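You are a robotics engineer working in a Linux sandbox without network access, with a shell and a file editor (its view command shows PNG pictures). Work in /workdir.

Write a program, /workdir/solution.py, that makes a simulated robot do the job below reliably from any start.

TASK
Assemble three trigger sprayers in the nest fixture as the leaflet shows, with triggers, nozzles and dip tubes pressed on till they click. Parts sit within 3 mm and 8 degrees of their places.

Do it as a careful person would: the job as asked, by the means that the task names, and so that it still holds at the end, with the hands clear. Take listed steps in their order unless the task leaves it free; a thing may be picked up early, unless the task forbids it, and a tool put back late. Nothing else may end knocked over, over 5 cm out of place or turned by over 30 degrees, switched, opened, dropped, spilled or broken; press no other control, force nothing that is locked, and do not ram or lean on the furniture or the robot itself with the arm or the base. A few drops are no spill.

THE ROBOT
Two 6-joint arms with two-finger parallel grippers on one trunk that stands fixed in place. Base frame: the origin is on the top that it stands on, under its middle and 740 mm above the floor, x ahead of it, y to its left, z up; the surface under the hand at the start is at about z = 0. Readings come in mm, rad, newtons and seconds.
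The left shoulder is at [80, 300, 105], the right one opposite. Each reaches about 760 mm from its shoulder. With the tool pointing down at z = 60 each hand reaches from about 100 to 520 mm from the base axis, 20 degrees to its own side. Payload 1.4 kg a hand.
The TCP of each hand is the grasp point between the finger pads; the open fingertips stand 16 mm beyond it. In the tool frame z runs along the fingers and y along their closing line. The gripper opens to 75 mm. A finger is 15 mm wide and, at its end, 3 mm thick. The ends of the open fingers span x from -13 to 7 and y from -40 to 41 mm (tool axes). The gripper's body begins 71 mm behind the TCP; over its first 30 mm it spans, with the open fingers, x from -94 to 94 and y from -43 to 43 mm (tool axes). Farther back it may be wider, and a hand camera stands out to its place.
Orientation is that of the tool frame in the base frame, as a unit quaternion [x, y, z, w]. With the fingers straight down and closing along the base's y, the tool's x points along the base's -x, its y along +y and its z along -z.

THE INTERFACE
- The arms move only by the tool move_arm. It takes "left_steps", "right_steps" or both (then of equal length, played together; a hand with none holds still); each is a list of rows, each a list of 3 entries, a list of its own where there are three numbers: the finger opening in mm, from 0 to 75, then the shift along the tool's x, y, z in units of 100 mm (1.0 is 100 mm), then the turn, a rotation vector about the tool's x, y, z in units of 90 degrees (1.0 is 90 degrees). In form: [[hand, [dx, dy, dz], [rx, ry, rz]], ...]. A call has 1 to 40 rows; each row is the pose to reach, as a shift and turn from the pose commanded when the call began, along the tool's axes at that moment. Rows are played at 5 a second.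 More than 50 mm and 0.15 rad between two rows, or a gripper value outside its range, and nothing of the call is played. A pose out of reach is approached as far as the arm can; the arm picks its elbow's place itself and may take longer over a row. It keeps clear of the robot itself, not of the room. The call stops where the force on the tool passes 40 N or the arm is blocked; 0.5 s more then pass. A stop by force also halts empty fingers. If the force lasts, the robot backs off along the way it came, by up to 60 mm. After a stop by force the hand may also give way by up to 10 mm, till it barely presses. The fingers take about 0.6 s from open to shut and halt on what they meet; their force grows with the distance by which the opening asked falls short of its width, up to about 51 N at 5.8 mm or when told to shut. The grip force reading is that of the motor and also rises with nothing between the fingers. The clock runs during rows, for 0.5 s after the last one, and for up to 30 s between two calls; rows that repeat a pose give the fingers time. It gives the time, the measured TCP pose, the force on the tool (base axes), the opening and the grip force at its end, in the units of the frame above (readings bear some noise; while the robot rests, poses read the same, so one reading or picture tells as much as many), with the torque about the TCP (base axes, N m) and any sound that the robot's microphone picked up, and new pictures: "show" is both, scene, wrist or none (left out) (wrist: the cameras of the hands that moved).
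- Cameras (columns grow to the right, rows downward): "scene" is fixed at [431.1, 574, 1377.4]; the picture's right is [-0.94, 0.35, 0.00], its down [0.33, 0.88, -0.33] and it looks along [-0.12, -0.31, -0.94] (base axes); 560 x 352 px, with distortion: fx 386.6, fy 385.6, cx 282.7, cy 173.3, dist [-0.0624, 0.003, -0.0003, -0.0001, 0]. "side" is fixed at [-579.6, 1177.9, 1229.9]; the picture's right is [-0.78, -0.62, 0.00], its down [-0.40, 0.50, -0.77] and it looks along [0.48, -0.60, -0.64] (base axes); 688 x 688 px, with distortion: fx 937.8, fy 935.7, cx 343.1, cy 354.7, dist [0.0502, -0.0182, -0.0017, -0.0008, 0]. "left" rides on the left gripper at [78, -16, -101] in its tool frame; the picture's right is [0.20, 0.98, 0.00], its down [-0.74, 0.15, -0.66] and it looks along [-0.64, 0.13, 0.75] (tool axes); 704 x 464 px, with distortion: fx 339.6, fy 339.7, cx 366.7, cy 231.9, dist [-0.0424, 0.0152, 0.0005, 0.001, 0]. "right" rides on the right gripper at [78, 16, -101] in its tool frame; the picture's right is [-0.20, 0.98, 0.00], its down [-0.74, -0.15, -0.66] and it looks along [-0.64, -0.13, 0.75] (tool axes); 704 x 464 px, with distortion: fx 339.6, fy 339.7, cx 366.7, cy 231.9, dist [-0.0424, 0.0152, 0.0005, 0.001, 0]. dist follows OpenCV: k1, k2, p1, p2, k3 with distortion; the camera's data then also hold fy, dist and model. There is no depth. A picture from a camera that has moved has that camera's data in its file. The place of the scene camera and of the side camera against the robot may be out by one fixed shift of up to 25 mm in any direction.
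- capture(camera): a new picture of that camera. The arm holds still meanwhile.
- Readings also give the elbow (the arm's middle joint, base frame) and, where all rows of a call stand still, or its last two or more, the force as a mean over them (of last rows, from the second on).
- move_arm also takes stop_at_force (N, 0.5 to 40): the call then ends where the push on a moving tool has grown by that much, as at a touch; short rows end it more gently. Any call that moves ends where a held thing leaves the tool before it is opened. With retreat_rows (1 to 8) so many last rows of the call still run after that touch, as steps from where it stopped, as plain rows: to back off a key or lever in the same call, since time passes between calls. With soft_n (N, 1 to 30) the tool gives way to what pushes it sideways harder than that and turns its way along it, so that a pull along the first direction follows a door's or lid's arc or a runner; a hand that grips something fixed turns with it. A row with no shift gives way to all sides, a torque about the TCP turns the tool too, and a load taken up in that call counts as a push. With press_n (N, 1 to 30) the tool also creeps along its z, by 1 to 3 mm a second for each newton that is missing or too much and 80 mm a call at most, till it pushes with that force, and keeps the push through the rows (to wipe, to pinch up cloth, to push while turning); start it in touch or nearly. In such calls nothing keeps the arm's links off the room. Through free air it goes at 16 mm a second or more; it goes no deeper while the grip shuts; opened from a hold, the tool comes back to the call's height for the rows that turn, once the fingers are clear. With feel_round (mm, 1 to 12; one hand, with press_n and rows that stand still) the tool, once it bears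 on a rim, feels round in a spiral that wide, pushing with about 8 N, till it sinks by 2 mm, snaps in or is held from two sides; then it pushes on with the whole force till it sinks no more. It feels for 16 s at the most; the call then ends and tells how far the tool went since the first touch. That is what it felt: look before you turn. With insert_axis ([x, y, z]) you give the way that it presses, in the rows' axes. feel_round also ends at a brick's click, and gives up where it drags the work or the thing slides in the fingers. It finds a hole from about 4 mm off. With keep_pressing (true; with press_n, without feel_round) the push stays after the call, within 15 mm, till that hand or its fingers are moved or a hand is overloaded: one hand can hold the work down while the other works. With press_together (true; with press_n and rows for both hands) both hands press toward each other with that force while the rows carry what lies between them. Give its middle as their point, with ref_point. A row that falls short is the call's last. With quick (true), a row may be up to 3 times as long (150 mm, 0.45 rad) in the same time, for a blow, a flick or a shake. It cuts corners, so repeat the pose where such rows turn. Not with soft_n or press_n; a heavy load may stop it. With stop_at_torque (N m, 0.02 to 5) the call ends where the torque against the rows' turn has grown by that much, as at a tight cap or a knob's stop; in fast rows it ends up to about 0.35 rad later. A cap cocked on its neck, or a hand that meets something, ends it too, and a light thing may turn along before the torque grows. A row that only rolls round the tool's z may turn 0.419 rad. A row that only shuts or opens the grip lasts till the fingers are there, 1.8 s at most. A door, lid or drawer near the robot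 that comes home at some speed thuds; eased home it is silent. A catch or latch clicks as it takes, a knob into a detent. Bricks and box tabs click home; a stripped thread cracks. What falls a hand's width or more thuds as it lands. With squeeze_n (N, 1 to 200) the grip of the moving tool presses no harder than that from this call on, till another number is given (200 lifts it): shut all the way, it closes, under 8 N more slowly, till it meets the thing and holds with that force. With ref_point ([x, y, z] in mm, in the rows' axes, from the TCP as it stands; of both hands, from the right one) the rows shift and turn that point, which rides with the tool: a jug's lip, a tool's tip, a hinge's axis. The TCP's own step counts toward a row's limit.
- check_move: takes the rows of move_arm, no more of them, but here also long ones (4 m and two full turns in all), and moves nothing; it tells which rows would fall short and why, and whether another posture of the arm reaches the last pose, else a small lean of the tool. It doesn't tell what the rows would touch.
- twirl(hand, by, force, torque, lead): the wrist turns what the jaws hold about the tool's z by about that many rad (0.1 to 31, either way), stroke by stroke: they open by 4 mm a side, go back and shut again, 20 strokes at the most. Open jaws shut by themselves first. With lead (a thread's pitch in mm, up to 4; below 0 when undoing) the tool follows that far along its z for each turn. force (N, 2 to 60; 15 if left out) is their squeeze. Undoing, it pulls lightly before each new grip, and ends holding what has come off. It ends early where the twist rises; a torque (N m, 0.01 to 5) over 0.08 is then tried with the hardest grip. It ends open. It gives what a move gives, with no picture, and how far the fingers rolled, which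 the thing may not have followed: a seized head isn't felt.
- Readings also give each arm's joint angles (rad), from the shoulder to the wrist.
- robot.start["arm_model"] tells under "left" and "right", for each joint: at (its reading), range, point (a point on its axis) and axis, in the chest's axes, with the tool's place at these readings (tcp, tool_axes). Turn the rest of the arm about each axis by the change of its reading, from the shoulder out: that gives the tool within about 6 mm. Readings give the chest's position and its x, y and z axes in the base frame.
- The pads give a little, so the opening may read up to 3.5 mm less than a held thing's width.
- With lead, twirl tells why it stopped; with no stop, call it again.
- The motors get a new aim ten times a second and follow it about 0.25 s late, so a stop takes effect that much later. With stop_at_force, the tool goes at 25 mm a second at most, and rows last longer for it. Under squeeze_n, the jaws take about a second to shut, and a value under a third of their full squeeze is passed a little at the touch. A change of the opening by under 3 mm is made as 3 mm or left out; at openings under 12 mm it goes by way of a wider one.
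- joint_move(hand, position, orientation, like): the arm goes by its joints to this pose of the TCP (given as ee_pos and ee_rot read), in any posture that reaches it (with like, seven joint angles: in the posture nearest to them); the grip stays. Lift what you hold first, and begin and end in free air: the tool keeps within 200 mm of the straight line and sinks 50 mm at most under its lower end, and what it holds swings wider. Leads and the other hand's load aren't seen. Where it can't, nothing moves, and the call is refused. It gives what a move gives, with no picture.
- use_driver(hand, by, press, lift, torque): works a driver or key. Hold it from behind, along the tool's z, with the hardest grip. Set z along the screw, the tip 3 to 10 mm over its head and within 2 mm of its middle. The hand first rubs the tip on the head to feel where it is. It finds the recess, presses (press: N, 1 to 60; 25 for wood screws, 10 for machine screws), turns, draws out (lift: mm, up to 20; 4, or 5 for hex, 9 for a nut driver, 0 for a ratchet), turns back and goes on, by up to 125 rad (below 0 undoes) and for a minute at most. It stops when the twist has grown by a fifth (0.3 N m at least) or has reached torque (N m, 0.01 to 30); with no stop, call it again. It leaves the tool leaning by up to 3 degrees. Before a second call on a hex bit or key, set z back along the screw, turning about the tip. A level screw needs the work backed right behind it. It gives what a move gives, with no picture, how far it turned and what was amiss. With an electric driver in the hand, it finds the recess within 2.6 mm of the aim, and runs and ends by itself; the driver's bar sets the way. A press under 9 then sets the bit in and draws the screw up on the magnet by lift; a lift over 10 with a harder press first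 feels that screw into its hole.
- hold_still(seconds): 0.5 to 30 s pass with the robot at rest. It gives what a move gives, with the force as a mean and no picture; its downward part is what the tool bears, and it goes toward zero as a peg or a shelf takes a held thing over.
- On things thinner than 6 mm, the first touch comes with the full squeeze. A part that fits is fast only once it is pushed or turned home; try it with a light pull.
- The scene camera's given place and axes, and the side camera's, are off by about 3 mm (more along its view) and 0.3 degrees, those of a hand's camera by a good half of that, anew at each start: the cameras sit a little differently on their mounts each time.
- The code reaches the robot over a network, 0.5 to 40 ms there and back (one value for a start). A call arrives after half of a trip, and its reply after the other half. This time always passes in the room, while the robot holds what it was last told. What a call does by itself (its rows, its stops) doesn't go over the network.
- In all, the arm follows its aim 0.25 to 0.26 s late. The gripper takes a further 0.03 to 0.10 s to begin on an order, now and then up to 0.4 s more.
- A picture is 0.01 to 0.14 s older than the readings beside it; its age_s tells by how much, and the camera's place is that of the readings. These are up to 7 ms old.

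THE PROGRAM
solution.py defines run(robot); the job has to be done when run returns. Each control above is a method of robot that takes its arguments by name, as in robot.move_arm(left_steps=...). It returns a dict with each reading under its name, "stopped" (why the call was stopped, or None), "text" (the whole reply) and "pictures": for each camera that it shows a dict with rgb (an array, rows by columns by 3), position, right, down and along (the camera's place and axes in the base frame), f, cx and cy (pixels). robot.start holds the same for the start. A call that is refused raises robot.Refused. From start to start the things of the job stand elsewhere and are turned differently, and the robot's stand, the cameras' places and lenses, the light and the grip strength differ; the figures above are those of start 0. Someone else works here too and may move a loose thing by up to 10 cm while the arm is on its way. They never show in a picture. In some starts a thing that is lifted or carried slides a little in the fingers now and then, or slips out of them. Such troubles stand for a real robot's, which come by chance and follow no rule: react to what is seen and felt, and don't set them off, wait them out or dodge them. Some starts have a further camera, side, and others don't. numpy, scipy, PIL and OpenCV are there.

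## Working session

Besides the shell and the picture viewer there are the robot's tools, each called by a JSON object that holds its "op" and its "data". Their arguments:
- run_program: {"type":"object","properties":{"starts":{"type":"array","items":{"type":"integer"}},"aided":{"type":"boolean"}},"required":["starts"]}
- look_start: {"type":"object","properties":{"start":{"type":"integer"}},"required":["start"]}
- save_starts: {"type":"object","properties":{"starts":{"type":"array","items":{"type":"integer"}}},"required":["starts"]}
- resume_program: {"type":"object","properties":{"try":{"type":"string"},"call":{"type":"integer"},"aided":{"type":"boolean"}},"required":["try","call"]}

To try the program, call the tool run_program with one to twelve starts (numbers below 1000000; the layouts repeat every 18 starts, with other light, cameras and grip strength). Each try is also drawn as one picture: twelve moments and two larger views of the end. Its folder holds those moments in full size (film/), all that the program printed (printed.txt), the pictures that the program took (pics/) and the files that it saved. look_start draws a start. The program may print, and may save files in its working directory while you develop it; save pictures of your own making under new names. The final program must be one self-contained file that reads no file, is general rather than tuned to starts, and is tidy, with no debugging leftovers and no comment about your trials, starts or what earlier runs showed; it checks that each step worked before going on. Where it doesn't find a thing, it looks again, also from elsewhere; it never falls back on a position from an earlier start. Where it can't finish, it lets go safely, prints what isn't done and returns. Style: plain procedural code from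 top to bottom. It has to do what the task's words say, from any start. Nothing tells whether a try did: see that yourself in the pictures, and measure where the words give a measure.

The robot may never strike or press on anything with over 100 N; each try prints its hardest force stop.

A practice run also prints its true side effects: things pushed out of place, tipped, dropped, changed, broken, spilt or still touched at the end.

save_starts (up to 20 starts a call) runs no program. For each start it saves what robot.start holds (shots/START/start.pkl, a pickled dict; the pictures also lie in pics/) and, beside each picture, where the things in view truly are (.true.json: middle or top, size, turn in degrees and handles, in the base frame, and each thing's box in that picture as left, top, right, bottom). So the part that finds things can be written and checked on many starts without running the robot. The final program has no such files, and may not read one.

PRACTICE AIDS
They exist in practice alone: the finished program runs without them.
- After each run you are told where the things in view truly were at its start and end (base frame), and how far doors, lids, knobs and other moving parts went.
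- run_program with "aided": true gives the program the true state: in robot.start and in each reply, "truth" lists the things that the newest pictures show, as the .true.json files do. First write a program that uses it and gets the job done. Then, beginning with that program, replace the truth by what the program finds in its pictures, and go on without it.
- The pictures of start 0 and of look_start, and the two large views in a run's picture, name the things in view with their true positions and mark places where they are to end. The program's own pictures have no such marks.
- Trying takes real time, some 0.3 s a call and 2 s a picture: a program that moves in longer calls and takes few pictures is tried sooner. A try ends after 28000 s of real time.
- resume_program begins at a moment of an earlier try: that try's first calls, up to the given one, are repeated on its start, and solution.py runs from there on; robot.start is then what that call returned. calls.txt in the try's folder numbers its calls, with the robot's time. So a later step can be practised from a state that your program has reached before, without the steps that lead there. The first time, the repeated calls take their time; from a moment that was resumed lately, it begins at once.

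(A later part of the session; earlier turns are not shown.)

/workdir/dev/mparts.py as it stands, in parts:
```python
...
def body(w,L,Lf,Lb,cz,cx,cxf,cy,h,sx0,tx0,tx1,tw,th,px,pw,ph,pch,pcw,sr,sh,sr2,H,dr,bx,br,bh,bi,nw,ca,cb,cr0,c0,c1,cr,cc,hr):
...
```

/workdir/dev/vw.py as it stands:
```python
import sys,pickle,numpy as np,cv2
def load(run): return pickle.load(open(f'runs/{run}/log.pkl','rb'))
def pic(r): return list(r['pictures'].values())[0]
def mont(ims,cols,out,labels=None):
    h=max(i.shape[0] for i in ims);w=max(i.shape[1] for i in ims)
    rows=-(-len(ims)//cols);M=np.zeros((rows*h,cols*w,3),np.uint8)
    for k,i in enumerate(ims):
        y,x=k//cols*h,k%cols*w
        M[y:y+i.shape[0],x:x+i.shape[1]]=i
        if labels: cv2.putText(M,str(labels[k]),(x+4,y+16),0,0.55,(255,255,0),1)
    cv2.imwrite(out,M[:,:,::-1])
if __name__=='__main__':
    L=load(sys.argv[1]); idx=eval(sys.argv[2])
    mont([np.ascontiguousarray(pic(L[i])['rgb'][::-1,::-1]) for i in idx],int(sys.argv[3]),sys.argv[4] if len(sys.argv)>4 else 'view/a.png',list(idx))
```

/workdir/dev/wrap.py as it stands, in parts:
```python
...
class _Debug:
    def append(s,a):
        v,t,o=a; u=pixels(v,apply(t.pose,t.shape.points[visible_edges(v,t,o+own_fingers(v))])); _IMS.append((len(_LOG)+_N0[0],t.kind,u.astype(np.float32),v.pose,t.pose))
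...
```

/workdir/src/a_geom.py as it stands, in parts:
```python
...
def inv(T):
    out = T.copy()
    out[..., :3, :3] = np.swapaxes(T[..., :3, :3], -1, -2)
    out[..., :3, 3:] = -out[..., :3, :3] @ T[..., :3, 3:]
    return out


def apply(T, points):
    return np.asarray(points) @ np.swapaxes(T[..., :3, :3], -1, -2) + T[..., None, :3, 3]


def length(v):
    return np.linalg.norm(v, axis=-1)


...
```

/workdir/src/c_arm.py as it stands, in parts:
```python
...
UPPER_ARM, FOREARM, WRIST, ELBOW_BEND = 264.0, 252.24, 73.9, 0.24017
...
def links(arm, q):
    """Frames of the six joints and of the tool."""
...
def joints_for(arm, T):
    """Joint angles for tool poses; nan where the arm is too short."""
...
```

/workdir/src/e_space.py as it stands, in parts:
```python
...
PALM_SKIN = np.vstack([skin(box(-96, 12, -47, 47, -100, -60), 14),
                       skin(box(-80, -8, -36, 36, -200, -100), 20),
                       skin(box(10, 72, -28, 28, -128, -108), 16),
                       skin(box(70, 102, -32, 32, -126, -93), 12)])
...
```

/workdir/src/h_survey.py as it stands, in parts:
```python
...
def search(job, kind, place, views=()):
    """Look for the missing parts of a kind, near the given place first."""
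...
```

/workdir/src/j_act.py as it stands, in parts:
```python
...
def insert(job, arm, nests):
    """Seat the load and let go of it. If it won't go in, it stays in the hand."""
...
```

{"op": "run_program", "data": {"starts": [21,22], "aided": true}}

```text
start 21: the program ran to its end; ended at 11 s after 263 calls; force stops 0; side effects: none; picture: runs/019_start21/film.png
truly, at the start (base frame, mm): sprayer body middle [124.0, 488.0, 35.0], turned -101.0 degrees; pump piston middle [298.0, -135.0, 18.0], turned 49.0 degrees; sprayer body middle [186.0, 158.0, 32.0], turned -72.0 degrees; pump piston middle [122.0, -103.0, 10.0], turned -11.0 degrees; sprayer body middle [294.0, 78.0, 35.0], turned 132.0 degrees; pump piston middle [270.0, 203.0, 10.0], turned -162.0 degrees; blue trigger middle [349.0, -198.0, 15.0], turned 154.0 degrees; blue nozzle middle [64.0, 56.0, 8.0], turned -105.0 degrees; dip tube middle [235.0, 434.0, 20.0], turned -90.0 degrees; blue trigger middle [141.0, -8.0, 7.0], turned 102.0 degrees; blue nozzle middle [259.0, -139.0, 16.0], turned 90.0 degrees; dip tube middle [235.0, 386.0, 20.0], turned -90.0 degrees; blue trigger middle [312.0, -71.0, 15.0], turned -178.0 degrees; blue nozzle middle [217.0, 37.0, 8.0], turned -54.0 degrees; dip tube middle [235.0, 338.0, 20.0], turned -90.0 degrees; leaflet middle [568.0, 174.0, 133.0], turned -81.0 degrees
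truly, at the end (base frame, mm): sprayer body middle [124.0, 488.0, 35.0], turned -101.0 degrees; pump piston middle [298.0, -135.0, 18.0], turned 49.0 degrees; sprayer body middle [186.0, 158.0, 32.0], turned -72.0 degrees; pump piston middle [122.0, -103.0, 10.0], turned -11.0 degrees; sprayer body middle [294.0, 78.0, 35.0], turned 132.0 degrees; pump piston middle [270.0, 203.0, 10.0], turned -162.0 degrees; blue trigger middle [349.0, -198.0, 15.0], turned 154.0 degrees; blue nozzle middle [64.0, 56.0, 8.0], turned -105.0 degrees; dip tube middle [235.0, 434.0, 20.0], turned -90.0 degrees; blue trigger middle [141.0, -8.0, 7.0], turned 102.0 degrees; blue nozzle middle [259.0, -139.0, 16.0], turned 90.0 degrees; dip tube middle [235.0, 386.0, 20.0], turned -90.0 degrees; blue trigger middle [312.0, -71.0, 15.0], turned -178.0 degrees; blue nozzle middle [217.0, 37.0, 8.0], turned -54.0 degrees; dip tube middle [235.0, 338.0, 20.0], turned -90.0 degrees; leaflet middle [568.0, 174.0, 133.0], turned -81.0 degrees
left hand would fall short: row 6, 7, 8, 9, 10, 11, 12, 13, 14, 15, 16, 17, 18, 19, 20, 21, 22, 23, 24, 25, 36, 37, 38 (row 6: the arm would meet the robot's body; short by 21.0 mm and 0.105 rad; no clear posture reaches the last pose from here; it does with the tool turned by [-0.017, 0.209, -0.175] rad about the base axes)
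calls 3 pics 0 cpu 1

start 22: the program ran to its end; ended at 15 s after 263 calls; force stops 0; side effects: none; picture: runs/019_start22/film.png
truly, at the start (base frame, mm): sprayer body middle [193.0, 194.0, 35.0], turned 82.0 degrees; pump piston middle [403.0, -111.0, 10.0], turned -17.0 degrees; sprayer body middle [580.0, 448.0, 35.0], turned -163.0 degrees; pump piston middle [294.0, 147.0, 10.0], turned 35.0 degrees; sprayer body middle [269.0, 568.0, 35.0], turned -120.0 degrees; pump piston middle [150.0, 16.0, 10.0], turned 165.0 degrees; blue trigger middle [233.0, -252.0, 8.0], turned 154.0 degrees; blue nozzle middle [240.0, 115.0, 8.0], turned -79.0 degrees; dip tube middle [235.0, 434.0, 20.0], turned -90.0 degrees; blue trigger middle [102.0, 40.0, 7.0], turned 89.0 degrees; blue nozzle middle [107.0, -72.0, 8.0], turned 61.0 degrees; dip tube middle [235.0, 386.0, 20.0], turned -90.0 degrees; blue trigger middle [280.0, -138.0, 19.0], turned 139.0 degrees; blue nozzle middle [438.0, -28.0, 8.0], turned 18.0 degrees; dip tube middle [235.0, 338.0, 20.0], turned -90.0 degrees; leaflet middle [586.0, 47.0, 133.0], turned -92.0 degrees
truly, at the end (base frame, mm): sprayer body middle [193.0, 194.0, 35.0], turned 82.0 degrees; pump piston middle [403.0, -111.0, 10.0], turned -17.0 degrees; sprayer body middle [580.0, 448.0, 35.0], turned -163.0 degrees; pump piston middle [294.0, 147.0, 10.0], turned 35.0 degrees; sprayer body middle [269.0, 568.0, 35.0], turned -120.0 degrees; pump piston middle [150.0, 16.0, 10.0], turned 165.0 degrees; blue nozzle middle [240.0, 115.0, 8.0], turned -79.0 degrees; dip tube middle [235.0, 434.0, 20.0], turned -90.0 degrees; blue trigger middle [102.0, 40.0, 7.0], turned 89.0 degrees; blue nozzle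 middle [107.0, -72.0, 8.0], turned 61.0 degrees; dip tube middle [235.0, 386.0, 20.0], turned -90.0 degrees; blue trigger middle [280.0, -138.0, 19.0], turned 139.0 degrees; blue nozzle middle [438.0, -28.0, 8.0], turned 18.0 degrees; dip tube middle [235.0, 338.0, 20.0], turned -90.0 degrees; leaflet middle [586.0, 47.0, 133.0], turned -92.0 degrees
left hand would fall short: row 29, 30, 31, 32, 33, 34, 35, 36, 37, 38 (row 29: the arm would meet the robot's body; short by 9.0 mm and 0.035 rad; no clear posture reaches the last pose from here)
calls 3 pics 0 cpu 1
```

```bash
cd /workdir && cat > dev/t8.py <<'EOF'
import sys; sys.path.insert(0,'/workdir/dev')
from off import *
import re,collections
from scipy.optimize import minimize
D=sum([pickle.load(open(f,'rb')) for f in glob.glob('/workdir/runs/019_*/body.pkl')],[])
why=collections.Counter(); S=[]
for poses,op,other,text in D:
    m=re.search(r'fall short: row ([\d, ]+) \(row \d+: ([^;]*)',text)
    why[other,m.group(2) if m else text[:40]]+=1
    if 'REFUSED' in text: continue
    bad=set(map(int,m.group(1).split(','))) if m else set()
    if bad and min(bad)<6: continue
    for k,T in enumerate(poses):
        if bad and k+6>min(bad)+4 and min(bad)>6: break
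        S.append((T,op,other,k+6 in bad,m.group(2) if m else ''))
print(why)
T=np.array([s[0] for s in S]); op=np.array([s[1] for s in S]); oth=np.array([s[2] for s in S]); y=np.array([s[3] for s in S]); w=np.array([s[4] for s in S])
arm=Record(side=1); q=joints_for(arm,T); F=links(arm,q)
pickle.dump((T,op,oth,y,w,q),open('/workdir/dev/body.pkl','wb'))
first=np.flatnonzero(y[1:]&~y[:-1]&(length(T[1:,:3,3]-T[:-1,:3,3])<7))+1
for name in set(w[first]):
    print(name)
    for i in first[w[first]==name][:22]:
        print(' tcp',T[i,:3,3].round(),'cam',apply(T[i],[(85,0,-110)])[0].round(),'back',apply(T[i],[(-90,0,-80)])[0].round(),'wrist',F[4][i,:3,3].round(),op[i],q[i].round(1))
EOF
python3 dev/t8.py | sed 's/  */ /g; s/\.\]/]/g; s/\. / /g'
```

```text
Counter({(False, "the arm would meet the robot's body"): 363, (True, "the arm would meet the robot's body"): 81, (True, 'the arm would meet the other arm'): 47, (False, 'every row is in reach'): 20, (False, 'the arm would meet the other arm'): 7, (True, 'every row is in reach'): 2})
the arm would meet the robot's body
 tcp [ 36 40 100] cam [ 35 176 130] back [ 47 22 219] wrist [ 48 113 255] 20.0 [ 1.6 -0.5 2.4 0.5 1.6 0.1]
 tcp [ 78 -46 130] cam [-13 6 222] back [163 -18 210] wrist [113 21 285] 75.0 [ 1.4 -0.1 1.9 0.8 1.5 1.3]
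 tcp [ 29 31 130] cam [138 72 205] back [-24 133 165] wrist [ 44 176 222] 20.0 [ 1.7 -0.9 2.7 0.4 1.3 -1.9]
 tcp [ 56 -54 100] cam [127 -12 212] back [-30 -87 177] wrist [ 7 -62 265] 20.0 [ 1.7 0.3 1.5 1.2 1.6 -1 ]
 tcp [ 70 -105 70] cam [ 27 5 144] back [ 131 -137 169] wrist [110 -66 233] 75.0 [1.4 0.3 1.8 0.7 1.4 0.5]
 tcp [ 89 12 160] cam [-19 10 247] back [158 7 259] wrist [ 94 5 332] 20.0 [1.5 0.1 1.6 1.5 1.8 1.4]
 tcp [131 186 70] cam [158 236 197] back [ 83 91 126] wrist [ 95 112 221] 20.0 [ 1.4 -0.2 2.3 1.3 1.7 -0.6]
 tcp [ 65 54 130] cam [164 54 227] back [-14 51 222] wrist [ 44 51 301] 20.0 [ 1.6 -0.1 1.9 1.4 1.4 -1.5]
 tcp [ 177 -253 45] cam [ 237 -136 90] back [ 100 -238 136] wrist [ 130 -156 180] 20.0 [ 1.4 0.6 1.5 0.2 1.5 -1 ]
 tcp [ 90 -49 100] cam [ 2 2 195] back [169 -57 190] wrist [120 -24 268] 20.0 [1.4 0.2 1.8 1 1.6 1.1]
 tcp [ 3 90 15] cam [ 84 122 123] back [-89 112 89] wrist [-47 137 173] 75.0 [ 2.1 -0.3 2.5 0.6 1.8 -1 ]
 tcp [102 51 45] cam [190 59 152] back [ 15 72 126] wrist [ 64 81 210] 20.0 [ 1.6 -0.2 2.3 0.9 1.5 -1.7]
 tcp [ 70 -18 100] cam [ 43 118 115] back [ 76 -21 220] wrist [ 58 71 247] 75.0 [ 1.6 -0.3 2.4 0.3 1.7 0.2]
 tcp [ 89 -16 30] cam [186 -59 120] back [ 13 -19 124] wrist [ 69 -49 198] 75.0 [ 1.5 0.4 1.7 1.3 1.4 -1.8]
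 tcp [ 40 -85 160] cam [-28 35 178] back [ 89 -64 268] wrist [ 48 21 295] 20.0 [ 1.6 -0.2 2.1 0.4 1.7 0.7]
 tcp [65 32 70] cam [ 19 155 115] back [102 13 183] wrist [ 76 95 230] 20.0 [ 1.5 -0.4 2.4 0.5 1.6 0.4]
 tcp [54 56 70] cam [139 80 178] back [-36 86 145] wrist [ 10 106 229] 20.0 [ 1.8 -0.3 2.4 0.8 1.6 -1.4]
 tcp [ 184 -275 20] cam [ 93 -177 58] back [ 254 -233 108] wrist [ 202 -159 146] 20.0 [1.3 0.7 1.5 0 1.5 0.9]
 tcp [ 85 -67 20] cam [ 29 4 126] back [ 144 -129 104] wrist [115 -89 188] 20.0 [1.4 0.5 1.6 1 1.6 0.6]
 tcp [ 126 -179 20] cam [ 201 -107 112] back [ 33 -111 56] wrist [ 72 -53 124] 75.0 [ 1.5 0.4 2.2 -0.3 1.6 -1.8]
 tcp [ 6 108 100] cam [113 145 181] back [-47 73 202] wrist [ 19 94 271] 75.0 [ 1.8 -0.3 2.1 1.2 1.3 -0.9]
 tcp [116 75 30] cam [157 115 157] back [17 34 84] wrist [ 31 56 179] 75.0 [ 1.7 0 2.3 0.9 1.9 -1 ]
the arm would meet the other arm
 tcp [ 106 -244 130] cam [ 55 -119 162] back [ 175 -232 228] wrist [ 150 -144 263] 20.0 [1.4 0.5 1.4 0.4 1.3 0.6]
 tcp [ 29 -59 100] cam [ 32 70 151] back [ -8 -93 210] wrist [-11 -8 260] 20.0 [ 1.8 0 1.9 0.6 1.9 -0.1]
 tcp [ 108 -239 45] cam [ -10 -185 95] back [ 164 -157 113] wrist [ 91 -109 157] 75.0 [ 1.5 0.5 1.9 -0.1 1.9 1.5]
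 tcp [ 106 -245 100] cam [ 175 -175 199] back [ 7 -193 145] wrist [ 40 -139 219] 75.0 [ 1.6 0.5 1.5 0.4 1.7 -1.7]
 tcp [ 102 -277 130] cam [ 6 -234 222] back [ 181 -212 195] wrist [ 126 -175 266] 75.0 [1.4 0.7 1.1 0.8 1.6 1.6]
 tcp [ 40 -87 100] cam [122 -45 204] back [-50 -80 179] wrist [ -7 -50 261] 20.0 [ 1.8 0.3 1.7 1 1.6 -1.2]
 tcp [ 110 -248 160] cam [ 135 -112 177] back [ 137 -259 277] wrist [ 158 -167 304] 75.0 [ 1.4 0.7 1 0.8 1.2 -0.1]
 tcp [ 135 -251 100] cam [ 150 -114 121] back [ 106 -257 217] wrist [ 112 -164 247] 20.0 [ 1.5 0.6 1.3 0.4 1.6 -0.3]
 tcp [ 152 -243 160] cam [ 181 -115 208] back [ 107 -265 270] wrist [ 121 -180 317] 20.0 [ 1.4 0.8 0.7 1 1.6 -0.5]
 tcp [ 58 -210 100] cam [ 62 -83 155] back [ 109 -247 202] wrist [ 119 -165 254] 20.0 [1.4 0.7 1.1 0.8 1.2 0.2]
 tcp [ 98 -253 160] cam [ 165 -132 173] back [ 36 -221 258] wrist [ 74 -133 281] 75.0 [ 1.5 0.4 1.5 0.3 1.5 -0.8]
 tcp [ 145 -270 70] cam [ 24 -230 126] back [ 195 -231 172] wrist [ 119 -199 225] 20.0 [1.5 0.8 1 0.8 1.9 1.3]
 tcp [ 93 -236 100] cam [ 53 -103 107] back [ 95 -233 220] wrist [ 68 -142 242] 75.0 [1.6 0.5 1.5 0.3 1.8 0.2]
 tcp [ 95 -244 160] cam [ 213 -208 224] back [ 43 -156 224] wrist [ 117 -120 277] 20.0 [ 1.4 0.4 1.5 0.6 1.1 -1.9]
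 tcp [ 74 -248 100] cam [ 57 -111 120] back [ 51 -259 218] wrist [ 37 -167 248] 20.0 [ 1.6 0.6 1.3 0.5 1.8 -0 ]
 tcp [ 202 -275 100] cam [ 93 -252 184] back [ 267 -217 183] wrist [ 201 -194 252] 75.0 [1.3 0.9 0.6 1.1 1.7 1.5]
 tcp [ 122 -253 160] cam [ 177 -129 191] back [ 63 -243 265] wrist [ 93 -157 300] 20.0 [ 1.5 0.5 1.2 0.6 1.5 -0.8]
 tcp [ 154 -283 70] cam [ 165 -147 100] back [ 187 -302 184] wrist [ 198 -212 221] 20.0 [ 1.3 1 0.8 0.8 1.2 -0 ]
 tcp [ 162 -263 100] cam [ 88 -152 139] back [ 169 -289 217] wrist [ 119 -216 260] 20.0 [1.5 1 0.6 1 1.9 0.3]
 tcp [ 56 -186 160] cam [ 119 -102 251] back [ -20 -212 249] wrist [ 12 -158 324] 75.0 [ 1.7 0.8 0.6 1.4 1.7 -0.8]
 tcp [ 103 -250 160] cam [ 143 -119 182] back [ 48 -242 267] wrist [ 68 -151 297] 75.0 [ 1.6 0.5 1.3 0.5 1.6 -0.6]
 tcp [ 192 -217 15] cam [ 152 -101 81] back [ 171 -274 119] wrist [ 141 -202 179] 75.0 [ 1.4 0.9 1 0.8 1.8 -0.1]
```

```bash
cd /workdir && cat > dev/t9.py <<'EOF'
import sys; sys.path.insert(0,'/workdir/dev')
from off import *
from scipy.optimize import minimize
T,op,oth,y,w,q=pickle.load(open('/workdir/dev/body.pkl','rb'))
k=(T[:,1,3]>-150); T,y,q,w,op=T[k],y[k],q[k],w[k],op[k]; print(len(y),y.mean())
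near=np.convolve(np.abs(np.diff(y.astype(int),prepend=0)),np.ones(9),'same')>0; sub=near|(np.arange(len(y))%3==0)
F=links(Record(side=1),q)
def dist(p,s=slice(None)):
    P=apply(T[s],p[6:].reshape(-1,4)[:,:3]); r=p[6:].reshape(-1,4)[:,3]
    a=np.array([p[0],0,p[1]]); b=np.array([p[2],0,p[3]]); d=b-a
    P=np.hstack([P,F[3][s][:,None,:3,3]]); r=np.r_[r,p[4]]
    t=np.clip((P-a)@d/(d@d),0,1); return (length(P-a-t[...,None]*d)-r)
def loss(p,s):
    D=dist(p,sub); d=-s*np.log(np.exp(-D.clip(-80,300)/s).sum(1)); z=np.where(y[sub],d,-d)/s
    return -np.log(0.01+1/(1+np.exp(z.clip(-50,50)))).sum()
rng=np.random.default_rng(0); best=None
for it in range(4):
    p=np.r_[0,0,0,110+rng.uniform(0,60),100,0, 85,-10,-110,80, -70,0,-85,90, 0,0,-10,70, -40,0,-160,95]+rng.normal(size=22)*8
    for s in (8,3): r=minimize(loss,p,args=(s,),method='L-BFGS-B',options=dict(maxiter=70,eps=1e-3)); p=r.x
    d=dist(p).min(1); print(round(r.fun),p[:5].round(),p[6:].reshape(-1,4).round().tolist(),((d<0)!=y).mean(),np.bincount(dist(p).argmin(1)[y]))
    if best is None or r.fun<best[0]: best=r.fun,p
d=dist(best[1]).min(1); pickle.dump(best[1],open('/workdir/dev/bodyp.pkl','wb'))
for lo,hi in zip([-99,-20,-10,-5,0,5,10,20,40],[-20,-10,-5,0,5,10,20,40,999]): m=(d>lo)&(d<=hi); print(lo,hi,m.sum(),y[m].mean().round(3))
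for i in np.flatnonzero(y&(d>15))[::12][:14]: print(T[i,:3,3].round(),apply(T[i],[(85,0,-110)])[0].round(),F[3][i,:3,3].round(),q[i].round(1),w[i][-8:],d[i].round())
EOF
OMP_NUM_THREADS=1 python3 dev/t9.py | sed 's/  */ /g; s/\.\]/]/g; s/\. / /g'
```

```text
9503 0.2954856361149111
2422 [ 23 12 -66 214 86] [[90.0, -20.0, -111.0, 46.0], [-75.0, -45.0, -60.0, 57.0], [-8.0, -33.0, -32.0, 65.0], [-32.0, 26.0, -87.0, 103.0]] 0.11796274860570347 [491 779 778 714 46]
2422 [ 23 11 -66 214 86] [[90.0, -20.0, -111.0, 46.0], [-75.0, -45.0, -60.0, 57.0], [-8.0, -33.0, -32.0, 65.0], [-32.0, 26.0, -88.0, 103.0]] 0.11785751867831211 [491 779 778 714 46]
2422 [ 23 12 -66 214 86] [[90.0, -20.0, -111.0, 46.0], [-76.0, -45.0, -60.0, 57.0], [-8.0, -33.0, -32.0, 65.0], [-32.0, 26.0, -87.0, 103.0]] 0.11785751867831211 [491 778 778 715 46]
2422 [ 23 12 -66 214 86] [[90.0, -20.0, -111.0, 46.0], [-75.0, -45.0, -60.0, 57.0], [-8.0, -33.0, -32.0, 65.0], [-32.0, 26.0, -87.0, 103.0]] 0.11796274860570347 [491 779 778 714 46]
-99 -20 715 1.0
-20 -10 607 0.975
-10 -5 347 0.879
-5 0 362 0.68
0 5 373 0.346
5 10 369 0.163
10 20 762 0.108
20 40 1427 0.099
40 999 4538 0.118
[158 173 100] [ 65 272 130] [ 85 270 312] [ 0.9 -1 2.6 0.9 1.5 0.1] t's body 151.0
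[109 120 100] [ 61 246 130] [ 80 237 312] [ 1.3 -0.9 2.5 0.8 1.6 0.1] t's body 91.0
[123 132 130] [201 218 205] [ 52 324 266] [ 1.3 -1.4 2.7 0.9 1.4 -1.9] t's body 125.0
[161 135 45] [ 39 200 32] [ 61 245 227] [ 1.6 -1 2.9 0.5 2.4 0.8] t's body 102.0
[106 89 45] [ 12 191 32] [ 44 231 224] [ 1.8 -0.8 2.9 0.3 2.3 0.7] t's body 41.0
[ 14 234 100] [127 234 181] [ 23 220 345] [ 2 -0.7 2.4 1.5 1.3 -1 ] t's body 103.0
[ 51 185 70] [129 289 121] [131 189 298] [ 1 -0.6 2.5 1.3 0.9 -1 ] t's body 113.0
[ 32 116 70] [117 213 121] [107 125 297] [ 1.3 -0.3 2.4 1 0.9 -0.7] t's body 44.0
[134 185 100] [ 99 289 185] [ 59 189 327] [ 1.6 -0.7 2.4 1.2 2 -0.1] t's body 95.0
[ 92 126 100] [ 99 236 185] [ 23 164 326] [ 1.8 -0.5 2.4 1 2 -0.3] t's body 48.0
[138 158 70] [121 272 148] [ 92 190 307] [ 1.3 -0.6 2.5 0.9 1.7 -0.4] t's body 87.0
[ 91 104 70] [114 217 148] [ 57 150 307] [ 1.6 -0.5 2.4 0.8 1.7 -0.4] t's body 29.0
[105 153 15] [160 173 141] [ 23 141 240] [ 1.8 -0.3 2.6 0.9 1.8 -1.1] t's body 35.0
[ 20 -149 30] [ 5 -59 135] [136 -53 199] [1.4 0.5 1.9 0.3 0.9 1.2] t's body 30.0
```

```bash
cd /workdir && cat > dev/t9.py <<'EOF'
import sys; sys.path.insert(0,'/workdir/dev')
from off import *
from scipy.optimize import minimize
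T,op,oth,y,w,q=pickle.load(open('/workdir/dev/body.pkl','rb'))
k=(T[:,1,3]>-150); T,y,q,w,op=T[k],y[k],q[k],w[k],op[k]
F=links(Record(side=1),q)
local=apply(inv(F[1])@F[6],PALM_SKIN[::2]); local[...,2]-=np.clip(local[...,2],0,UPPER_ARM); own=length(local).min(1)
P=apply(F[6],PALM_SKIN[::2])-[60,300,0]; P[...,2]-=np.clip(P[...,2],0,105); foot=length(P).min(1)
P=apply(F[6],PALM_SKIN[::2]); P[...,2]-=np.clip(P[...,2],0,105); mast=length(P).min(1)
far=(mast>130)&(length(T[:,:2,3])>120)
for lo in range(0,130,10): m=far&(np.minimum(own,foot)>lo)&(np.minimum(own,foot)<=lo+10); print(lo,m.sum(),y[m].mean().round(2),end=' | ')
k=np.minimum(own,foot)>75; T,y,q,w,op=T[k],y[k],q[k],w[k],op[k]; print('\n',len(y),y.mean())
F=links(Record(side=1),q)
near=np.convolve(np.abs(np.diff(y.astype(int),prepend=0)),np.ones(9),'same')>0; sub=near|(np.arange(len(y))%3==0)
def dist(p,s=slice(None)):
    P=apply(T[s],p[10:].reshape(-1,4)[:,:3]); r=p[10:].reshape(-1,4)[:,3]
    P=np.hstack([P,F[3][s][:,None,:3,3]]); r=np.r_[r,p[4]]; out=[]
    for a,b,e in (((p[0],0,p[1]),(p[2],0,p[3]),0),((p[5],0,p[6]),(p[7],0,p[8]),p[9])):
        a=np.array(a); d=np.array(b)-a
        t=np.clip((P-a)@d/(d@d),0,1); out.append(length(P-a-t[...,None]*d)-r-e)
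    return np.hstack(out)
def loss(p,s):
    D=dist(p,sub); d=-s*np.log(np.exp(-D.clip(-80,300)/s).sum(1)); z=np.where(y[sub],d,-d)/s
    return -np.log(0.002+1/(1+np.exp(z.clip(-50,50)))).sum()
rng=np.random.default_rng(0)
p=np.r_[0,0,0,100,100, -10,100,-100,380,-15, 85,-10,-110,70, -70,30,-70,80,-70,-30,-70,80, 0,30,-20,70,0,-30,-20,70, -40,0,-140,95]+rng.normal(size=34)*3
for s in (6,2.5): r=minimize(loss,p,args=(s,),method='L-BFGS-B',options=dict(maxiter=100,eps=1e-3)); p=r.x
d=dist(p).min(1); print(round(r.fun),p[:10].round(),p[10:].reshape(-1,4).round().tolist(),((d<0)!=y).mean(),np.bincount(dist(p).argmin(1)[y]))
for lo,hi in zip([-99,-20,-10,-5,0,5,10,20,40],[-20,-10,-5,0,5,10,20,40,999]): m=(d>lo)&(d<=hi); print(lo,hi,m.sum(),y[m].mean().round(3),[y[m&(op==o)].mean().round(2) for o in (20,75)])
for i in np.flatnonzero(y&(d>12))[::3][:14]: print(T[i,:3,3].round(),apply(T[i],[(85,0,-110)])[0].round(),F[3][i,:3,3].round(),q[i].round(1),w[i][-8:],d[i].round())
EOF
OMP_NUM_THREADS=1 python3 dev/t9.py | sed 's/  */ /g; s/\.\]/]/g; s/\. / /g; s/np.float64//g'
```

```text
0 22 1.0 | 10 35 0.91 | 20 68 0.59 | 30 79 0.46 | 40 61 0.64 | 50 100 0.66 | 60 74 0.32 | 70 64 0.12 | 80 58 0.05 | 90 92 0.0 | 100 96 0.0 | 110 81 0.0 | 120 61 0.0 | 
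 8495 0.2640376692171866
1260 [ -84 -25 -104 -4 182 31 17 -117 372 -110] [[86.0, -19.0, -109.0, 148.0], [-83.0, 42.0, -64.0, 151.0], [-75.0, -40.0, -69.0, 161.0], [37.0, 83.0, -1.0, 110.0], [-15.0, -26.0, -34.0, 172.0], [-37.0, 36.0, -124.0, 196.0]] 0.05909358446144791 [146 76 163 71 401 0 0 339 184 349 0 416 83 15]
-99 -20 807 0.993 [(1.0), (0.99)]
-20 -10 560 0.973 [(0.98), (0.96)]
-10 -5 342 0.901 [(0.88), (0.92)]
-5 0 366 0.694 [(0.7), (0.69)]
0 5 379 0.335 [(0.33), (0.34)]
5 10 366 0.131 [(0.15), (0.12)]
10 20 748 0.075 [(0.07), (0.08)]
20 40 1282 0.044 [(0.05), (0.04)]
40 999 3645 0.013 [(0.02), (0.01)]
[ 29 31 130] [138 72 205] [ 52 234 266] [ 1.7 -0.9 2.7 0.4 1.3 -1.9] t's body 26.0
[124 177 70] [155 224 197] [ 84 91 293] [ 1.5 -0.2 2.3 1.2 1.7 -0.7] t's body 66.0
[92 77 45] [ 6 185 32] [ 39 224 223] [ 1.8 -0.8 2.9 0.3 2.3 0.7] t's body 21.0
[ 40 151 70] [-43 187 175] [ 21 50 293] [ 1.7 -0 2.1 1.3 1.8 0.9] t's body 19.0
[109 158 15] [163 179 141] [ 27 143 240] [ 1.8 -0.3 2.6 0.9 1.8 -1.1] t's body 18.0
[ 91 155 20] [175 217 112] [ 85 148 265] [ 1.4 -0.4 2.5 0.9 1.4 -1.1] t's body 56.0
[ 82 140 20] [170 195 112] [ 75 133 265] [ 1.5 -0.3 2.5 0.9 1.4 -1.1] t's body 38.0
[ 73 124 20] [164 174 112] [ 66 117 265] [ 1.5 -0.3 2.5 0.9 1.4 -1.1] t's body 20.0
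[ 55 -140 30] [134 -77 125] [ 32 -125 273] [ 1.6 0.6 1.3 1 1.5 -0.9] ther arm 16.0
[ 81 104 15] [-32 168 63] [ 57 203 238] [ 1.6 -0.7 2.8 0.6 2 1.2] t's body 27.0
[ 84 -116 20] [ -9 -52 101] [107 -5 237] [1.4 0.3 2.1 0.3 1.6 1.2] t's body 12.0
[ 82 -133 20] [-11 -69 101] [105 -23 237] [1.4 0.3 2 0.3 1.6 1.3] t's body 19.0
[ 83 -146 45] [ 29 -57 137] [142 -76 267] [1.4 0.5 1.6 0.7 1.3 0.8] t's body 42.0
[ 74 -131 45] [ 22 -41 137] [134 -62 267] [1.4 0.4 1.7 0.6 1.3 0.8] t's body 24.0
```

```bash
cd /workdir && cat > dev/t9.py <<'EOF'
import sys; sys.path.insert(0,'/workdir/dev')
from off import *
from scipy.optimize import minimize
T,op,oth,y,w,q=pickle.load(open('/workdir/dev/body.pkl','rb'))
k=(T[:,1,3]>-150); T,y,q,w,op=T[k],y[k],q[k],w[k],op[k]
F=links(Record(side=1),q)
near=np.convolve(np.abs(np.diff(y.astype(int),prepend=0)),np.ones(9),'same')>0; sub=near|(np.arange(len(y))%3==0)
def seg(P,a,b):
    d=b-a; t=np.clip(((P-a)*d).sum(-1)/(d*d).sum(-1),0,1); return length(P-a-t[...,None]*d)
def dist(p,s=slice(None)):
    S=p[12:].reshape(-1,4); P=apply(T[s],S[:,:3]); r=S[:,3]
    A=np.array
    m1=(A([p[0],0,0]),A([p[1],0,p[2]])); m2=(m1[1],A([p[3],0,400]))
    W=np.stack([F[3][s][:,:3,3],F[4][s][:,:3,3]],1)
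    return np.hstack([seg(P,*m1)-r-p[4],seg(P,*m2)-r-p[5],seg(W,*m2)-p[6],
        seg(P,A([60,300,0.]),A([60,300,p[7]]))-r-p[8],seg(P,apply(F[1][s],[(p[9],0,0)]),apply(F[1][s],[(p[10],0,264)]))-r-p[11]])
def loss(p,s):
    D=dist(p,sub); d=-s*np.log(np.exp(-D.clip(-80,300)/s).sum(1)); z=np.where(y[sub],d,-d)/s
    return -np.log(0.002+1/(1+np.exp(z.clip(-50,50)))).sum()+((p-p0)**2).sum()/200
p=p0=np.r_[0,0,100,-105,60,50,90, 110,60,0,0,50, 86,-16,-110,25, -75,35,-70,30,-75,-35,-70,30, -5,20,-20,35,-5,-20,-20,35, -40,0,-130,55].astype(float)
for s in (6,3): r=minimize(loss,p,args=(s,),method='L-BFGS-B',options=dict(maxiter=60,eps=1e-3)); p=r.x
d=dist(p).min(1); print(round(r.fun),p[:12].round(),p[12:].reshape(-1,4).round().tolist(),((d<0)!=y).mean(),np.bincount(dist(p).argmin(1)[y]))
for lo,hi in zip([-99,-20,-10,-5,0,5,10,20,40],[-20,-10,-5,0,5,10,20,40,999]): m=(d>lo)&(d<=hi); print(lo,hi,m.sum(),y[m].mean().round(3),[y[m&(op==o)].mean().round(2) for o in (20,75)])
for i in np.flatnonzero(y&(d>12))[::3][:8]: print(T[i,:3,3].round(),apply(T[i],[(85,0,-110)])[0].round(),F[3][i,:3,3].round(),q[i].round(1),w[i][-8:],d[i].round())
EOF
OMP_NUM_THREADS=1 python3 dev/t9.py | sed 's/  */ /g; s/\.\]/]/g; s/\. / /g; s/np.float64//g'
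```

```text
1623 [ 13 -14 77 -116 41 27 69 59 88 3 -13 45] [[95.0, -23.0, -111.0, 13.0], [-69.0, 36.0, -67.0, 33.0], [-78.0, -47.0, -62.0, 24.0], [-14.0, 31.0, -45.0, 31.0], [-13.0, -31.0, -36.0, 38.0], [3.0, 16.0, -114.0, 52.0]] 0.07829106597916448 [195 199 255 48 619 139 241 127 204 1 104 12 13 57 166 4 6 24 84 114 125 0 0 14 10 47]
-99 -20 924 0.992 [(1.0), (0.99)]
-20 -10 727 0.986 [(0.98), (0.99)]
-10 -5 419 0.883 [(0.87), (0.9)]
-5 0 492 0.628 [(0.63), (0.63)]
0 5 489 0.366 [(0.37), (0.36)]
5 10 477 0.197 [(0.2), (0.19)]
10 20 987 0.112 [(0.1), (0.12)]
20 40 1663 0.046 [(0.04), (0.05)]
40 999 3325 0.01 [(0.01), (0.01)]
[ 29 31 130] [138 72 205] [ 52 234 266] [ 1.7 -0.9 2.7 0.4 1.3 -1.9] t's body 26.0
[26 93 70] [112 189 121] [101 103 297] [ 1.4 -0.2 2.3 0.9 1 -0.6] t's body 18.0
[ 40 151 70] [-43 187 175] [ 21 50 293] [ 1.7 -0 2.1 1.3 1.8 0.9] t's body 13.0
[ 77 107 100] [ 94 216 185] [ 12 152 325] [ 1.9 -0.5 2.3 1 2 -0.3] t's body 17.0
[ 67 92 100] [ 90 200 185] [ 4 142 325] [ 1.9 -0.4 2.3 0.9 2 -0.3] t's body 27.0
[79 90 70] [109 201 148] [ 48 139 307] [ 1.6 -0.4 2.4 0.8 1.7 -0.4] t's body 18.0
[ 88 129 15] [145 140 141] [ 6 129 240] [ 1.9 -0.2 2.5 0.9 1.8 -1.2] t's body 14.0
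[ 14 -126 30] [ 0 -36 135] [131 -33 199] [1.4 0.4 2 0.3 0.9 1.2] t's body 14.0
```

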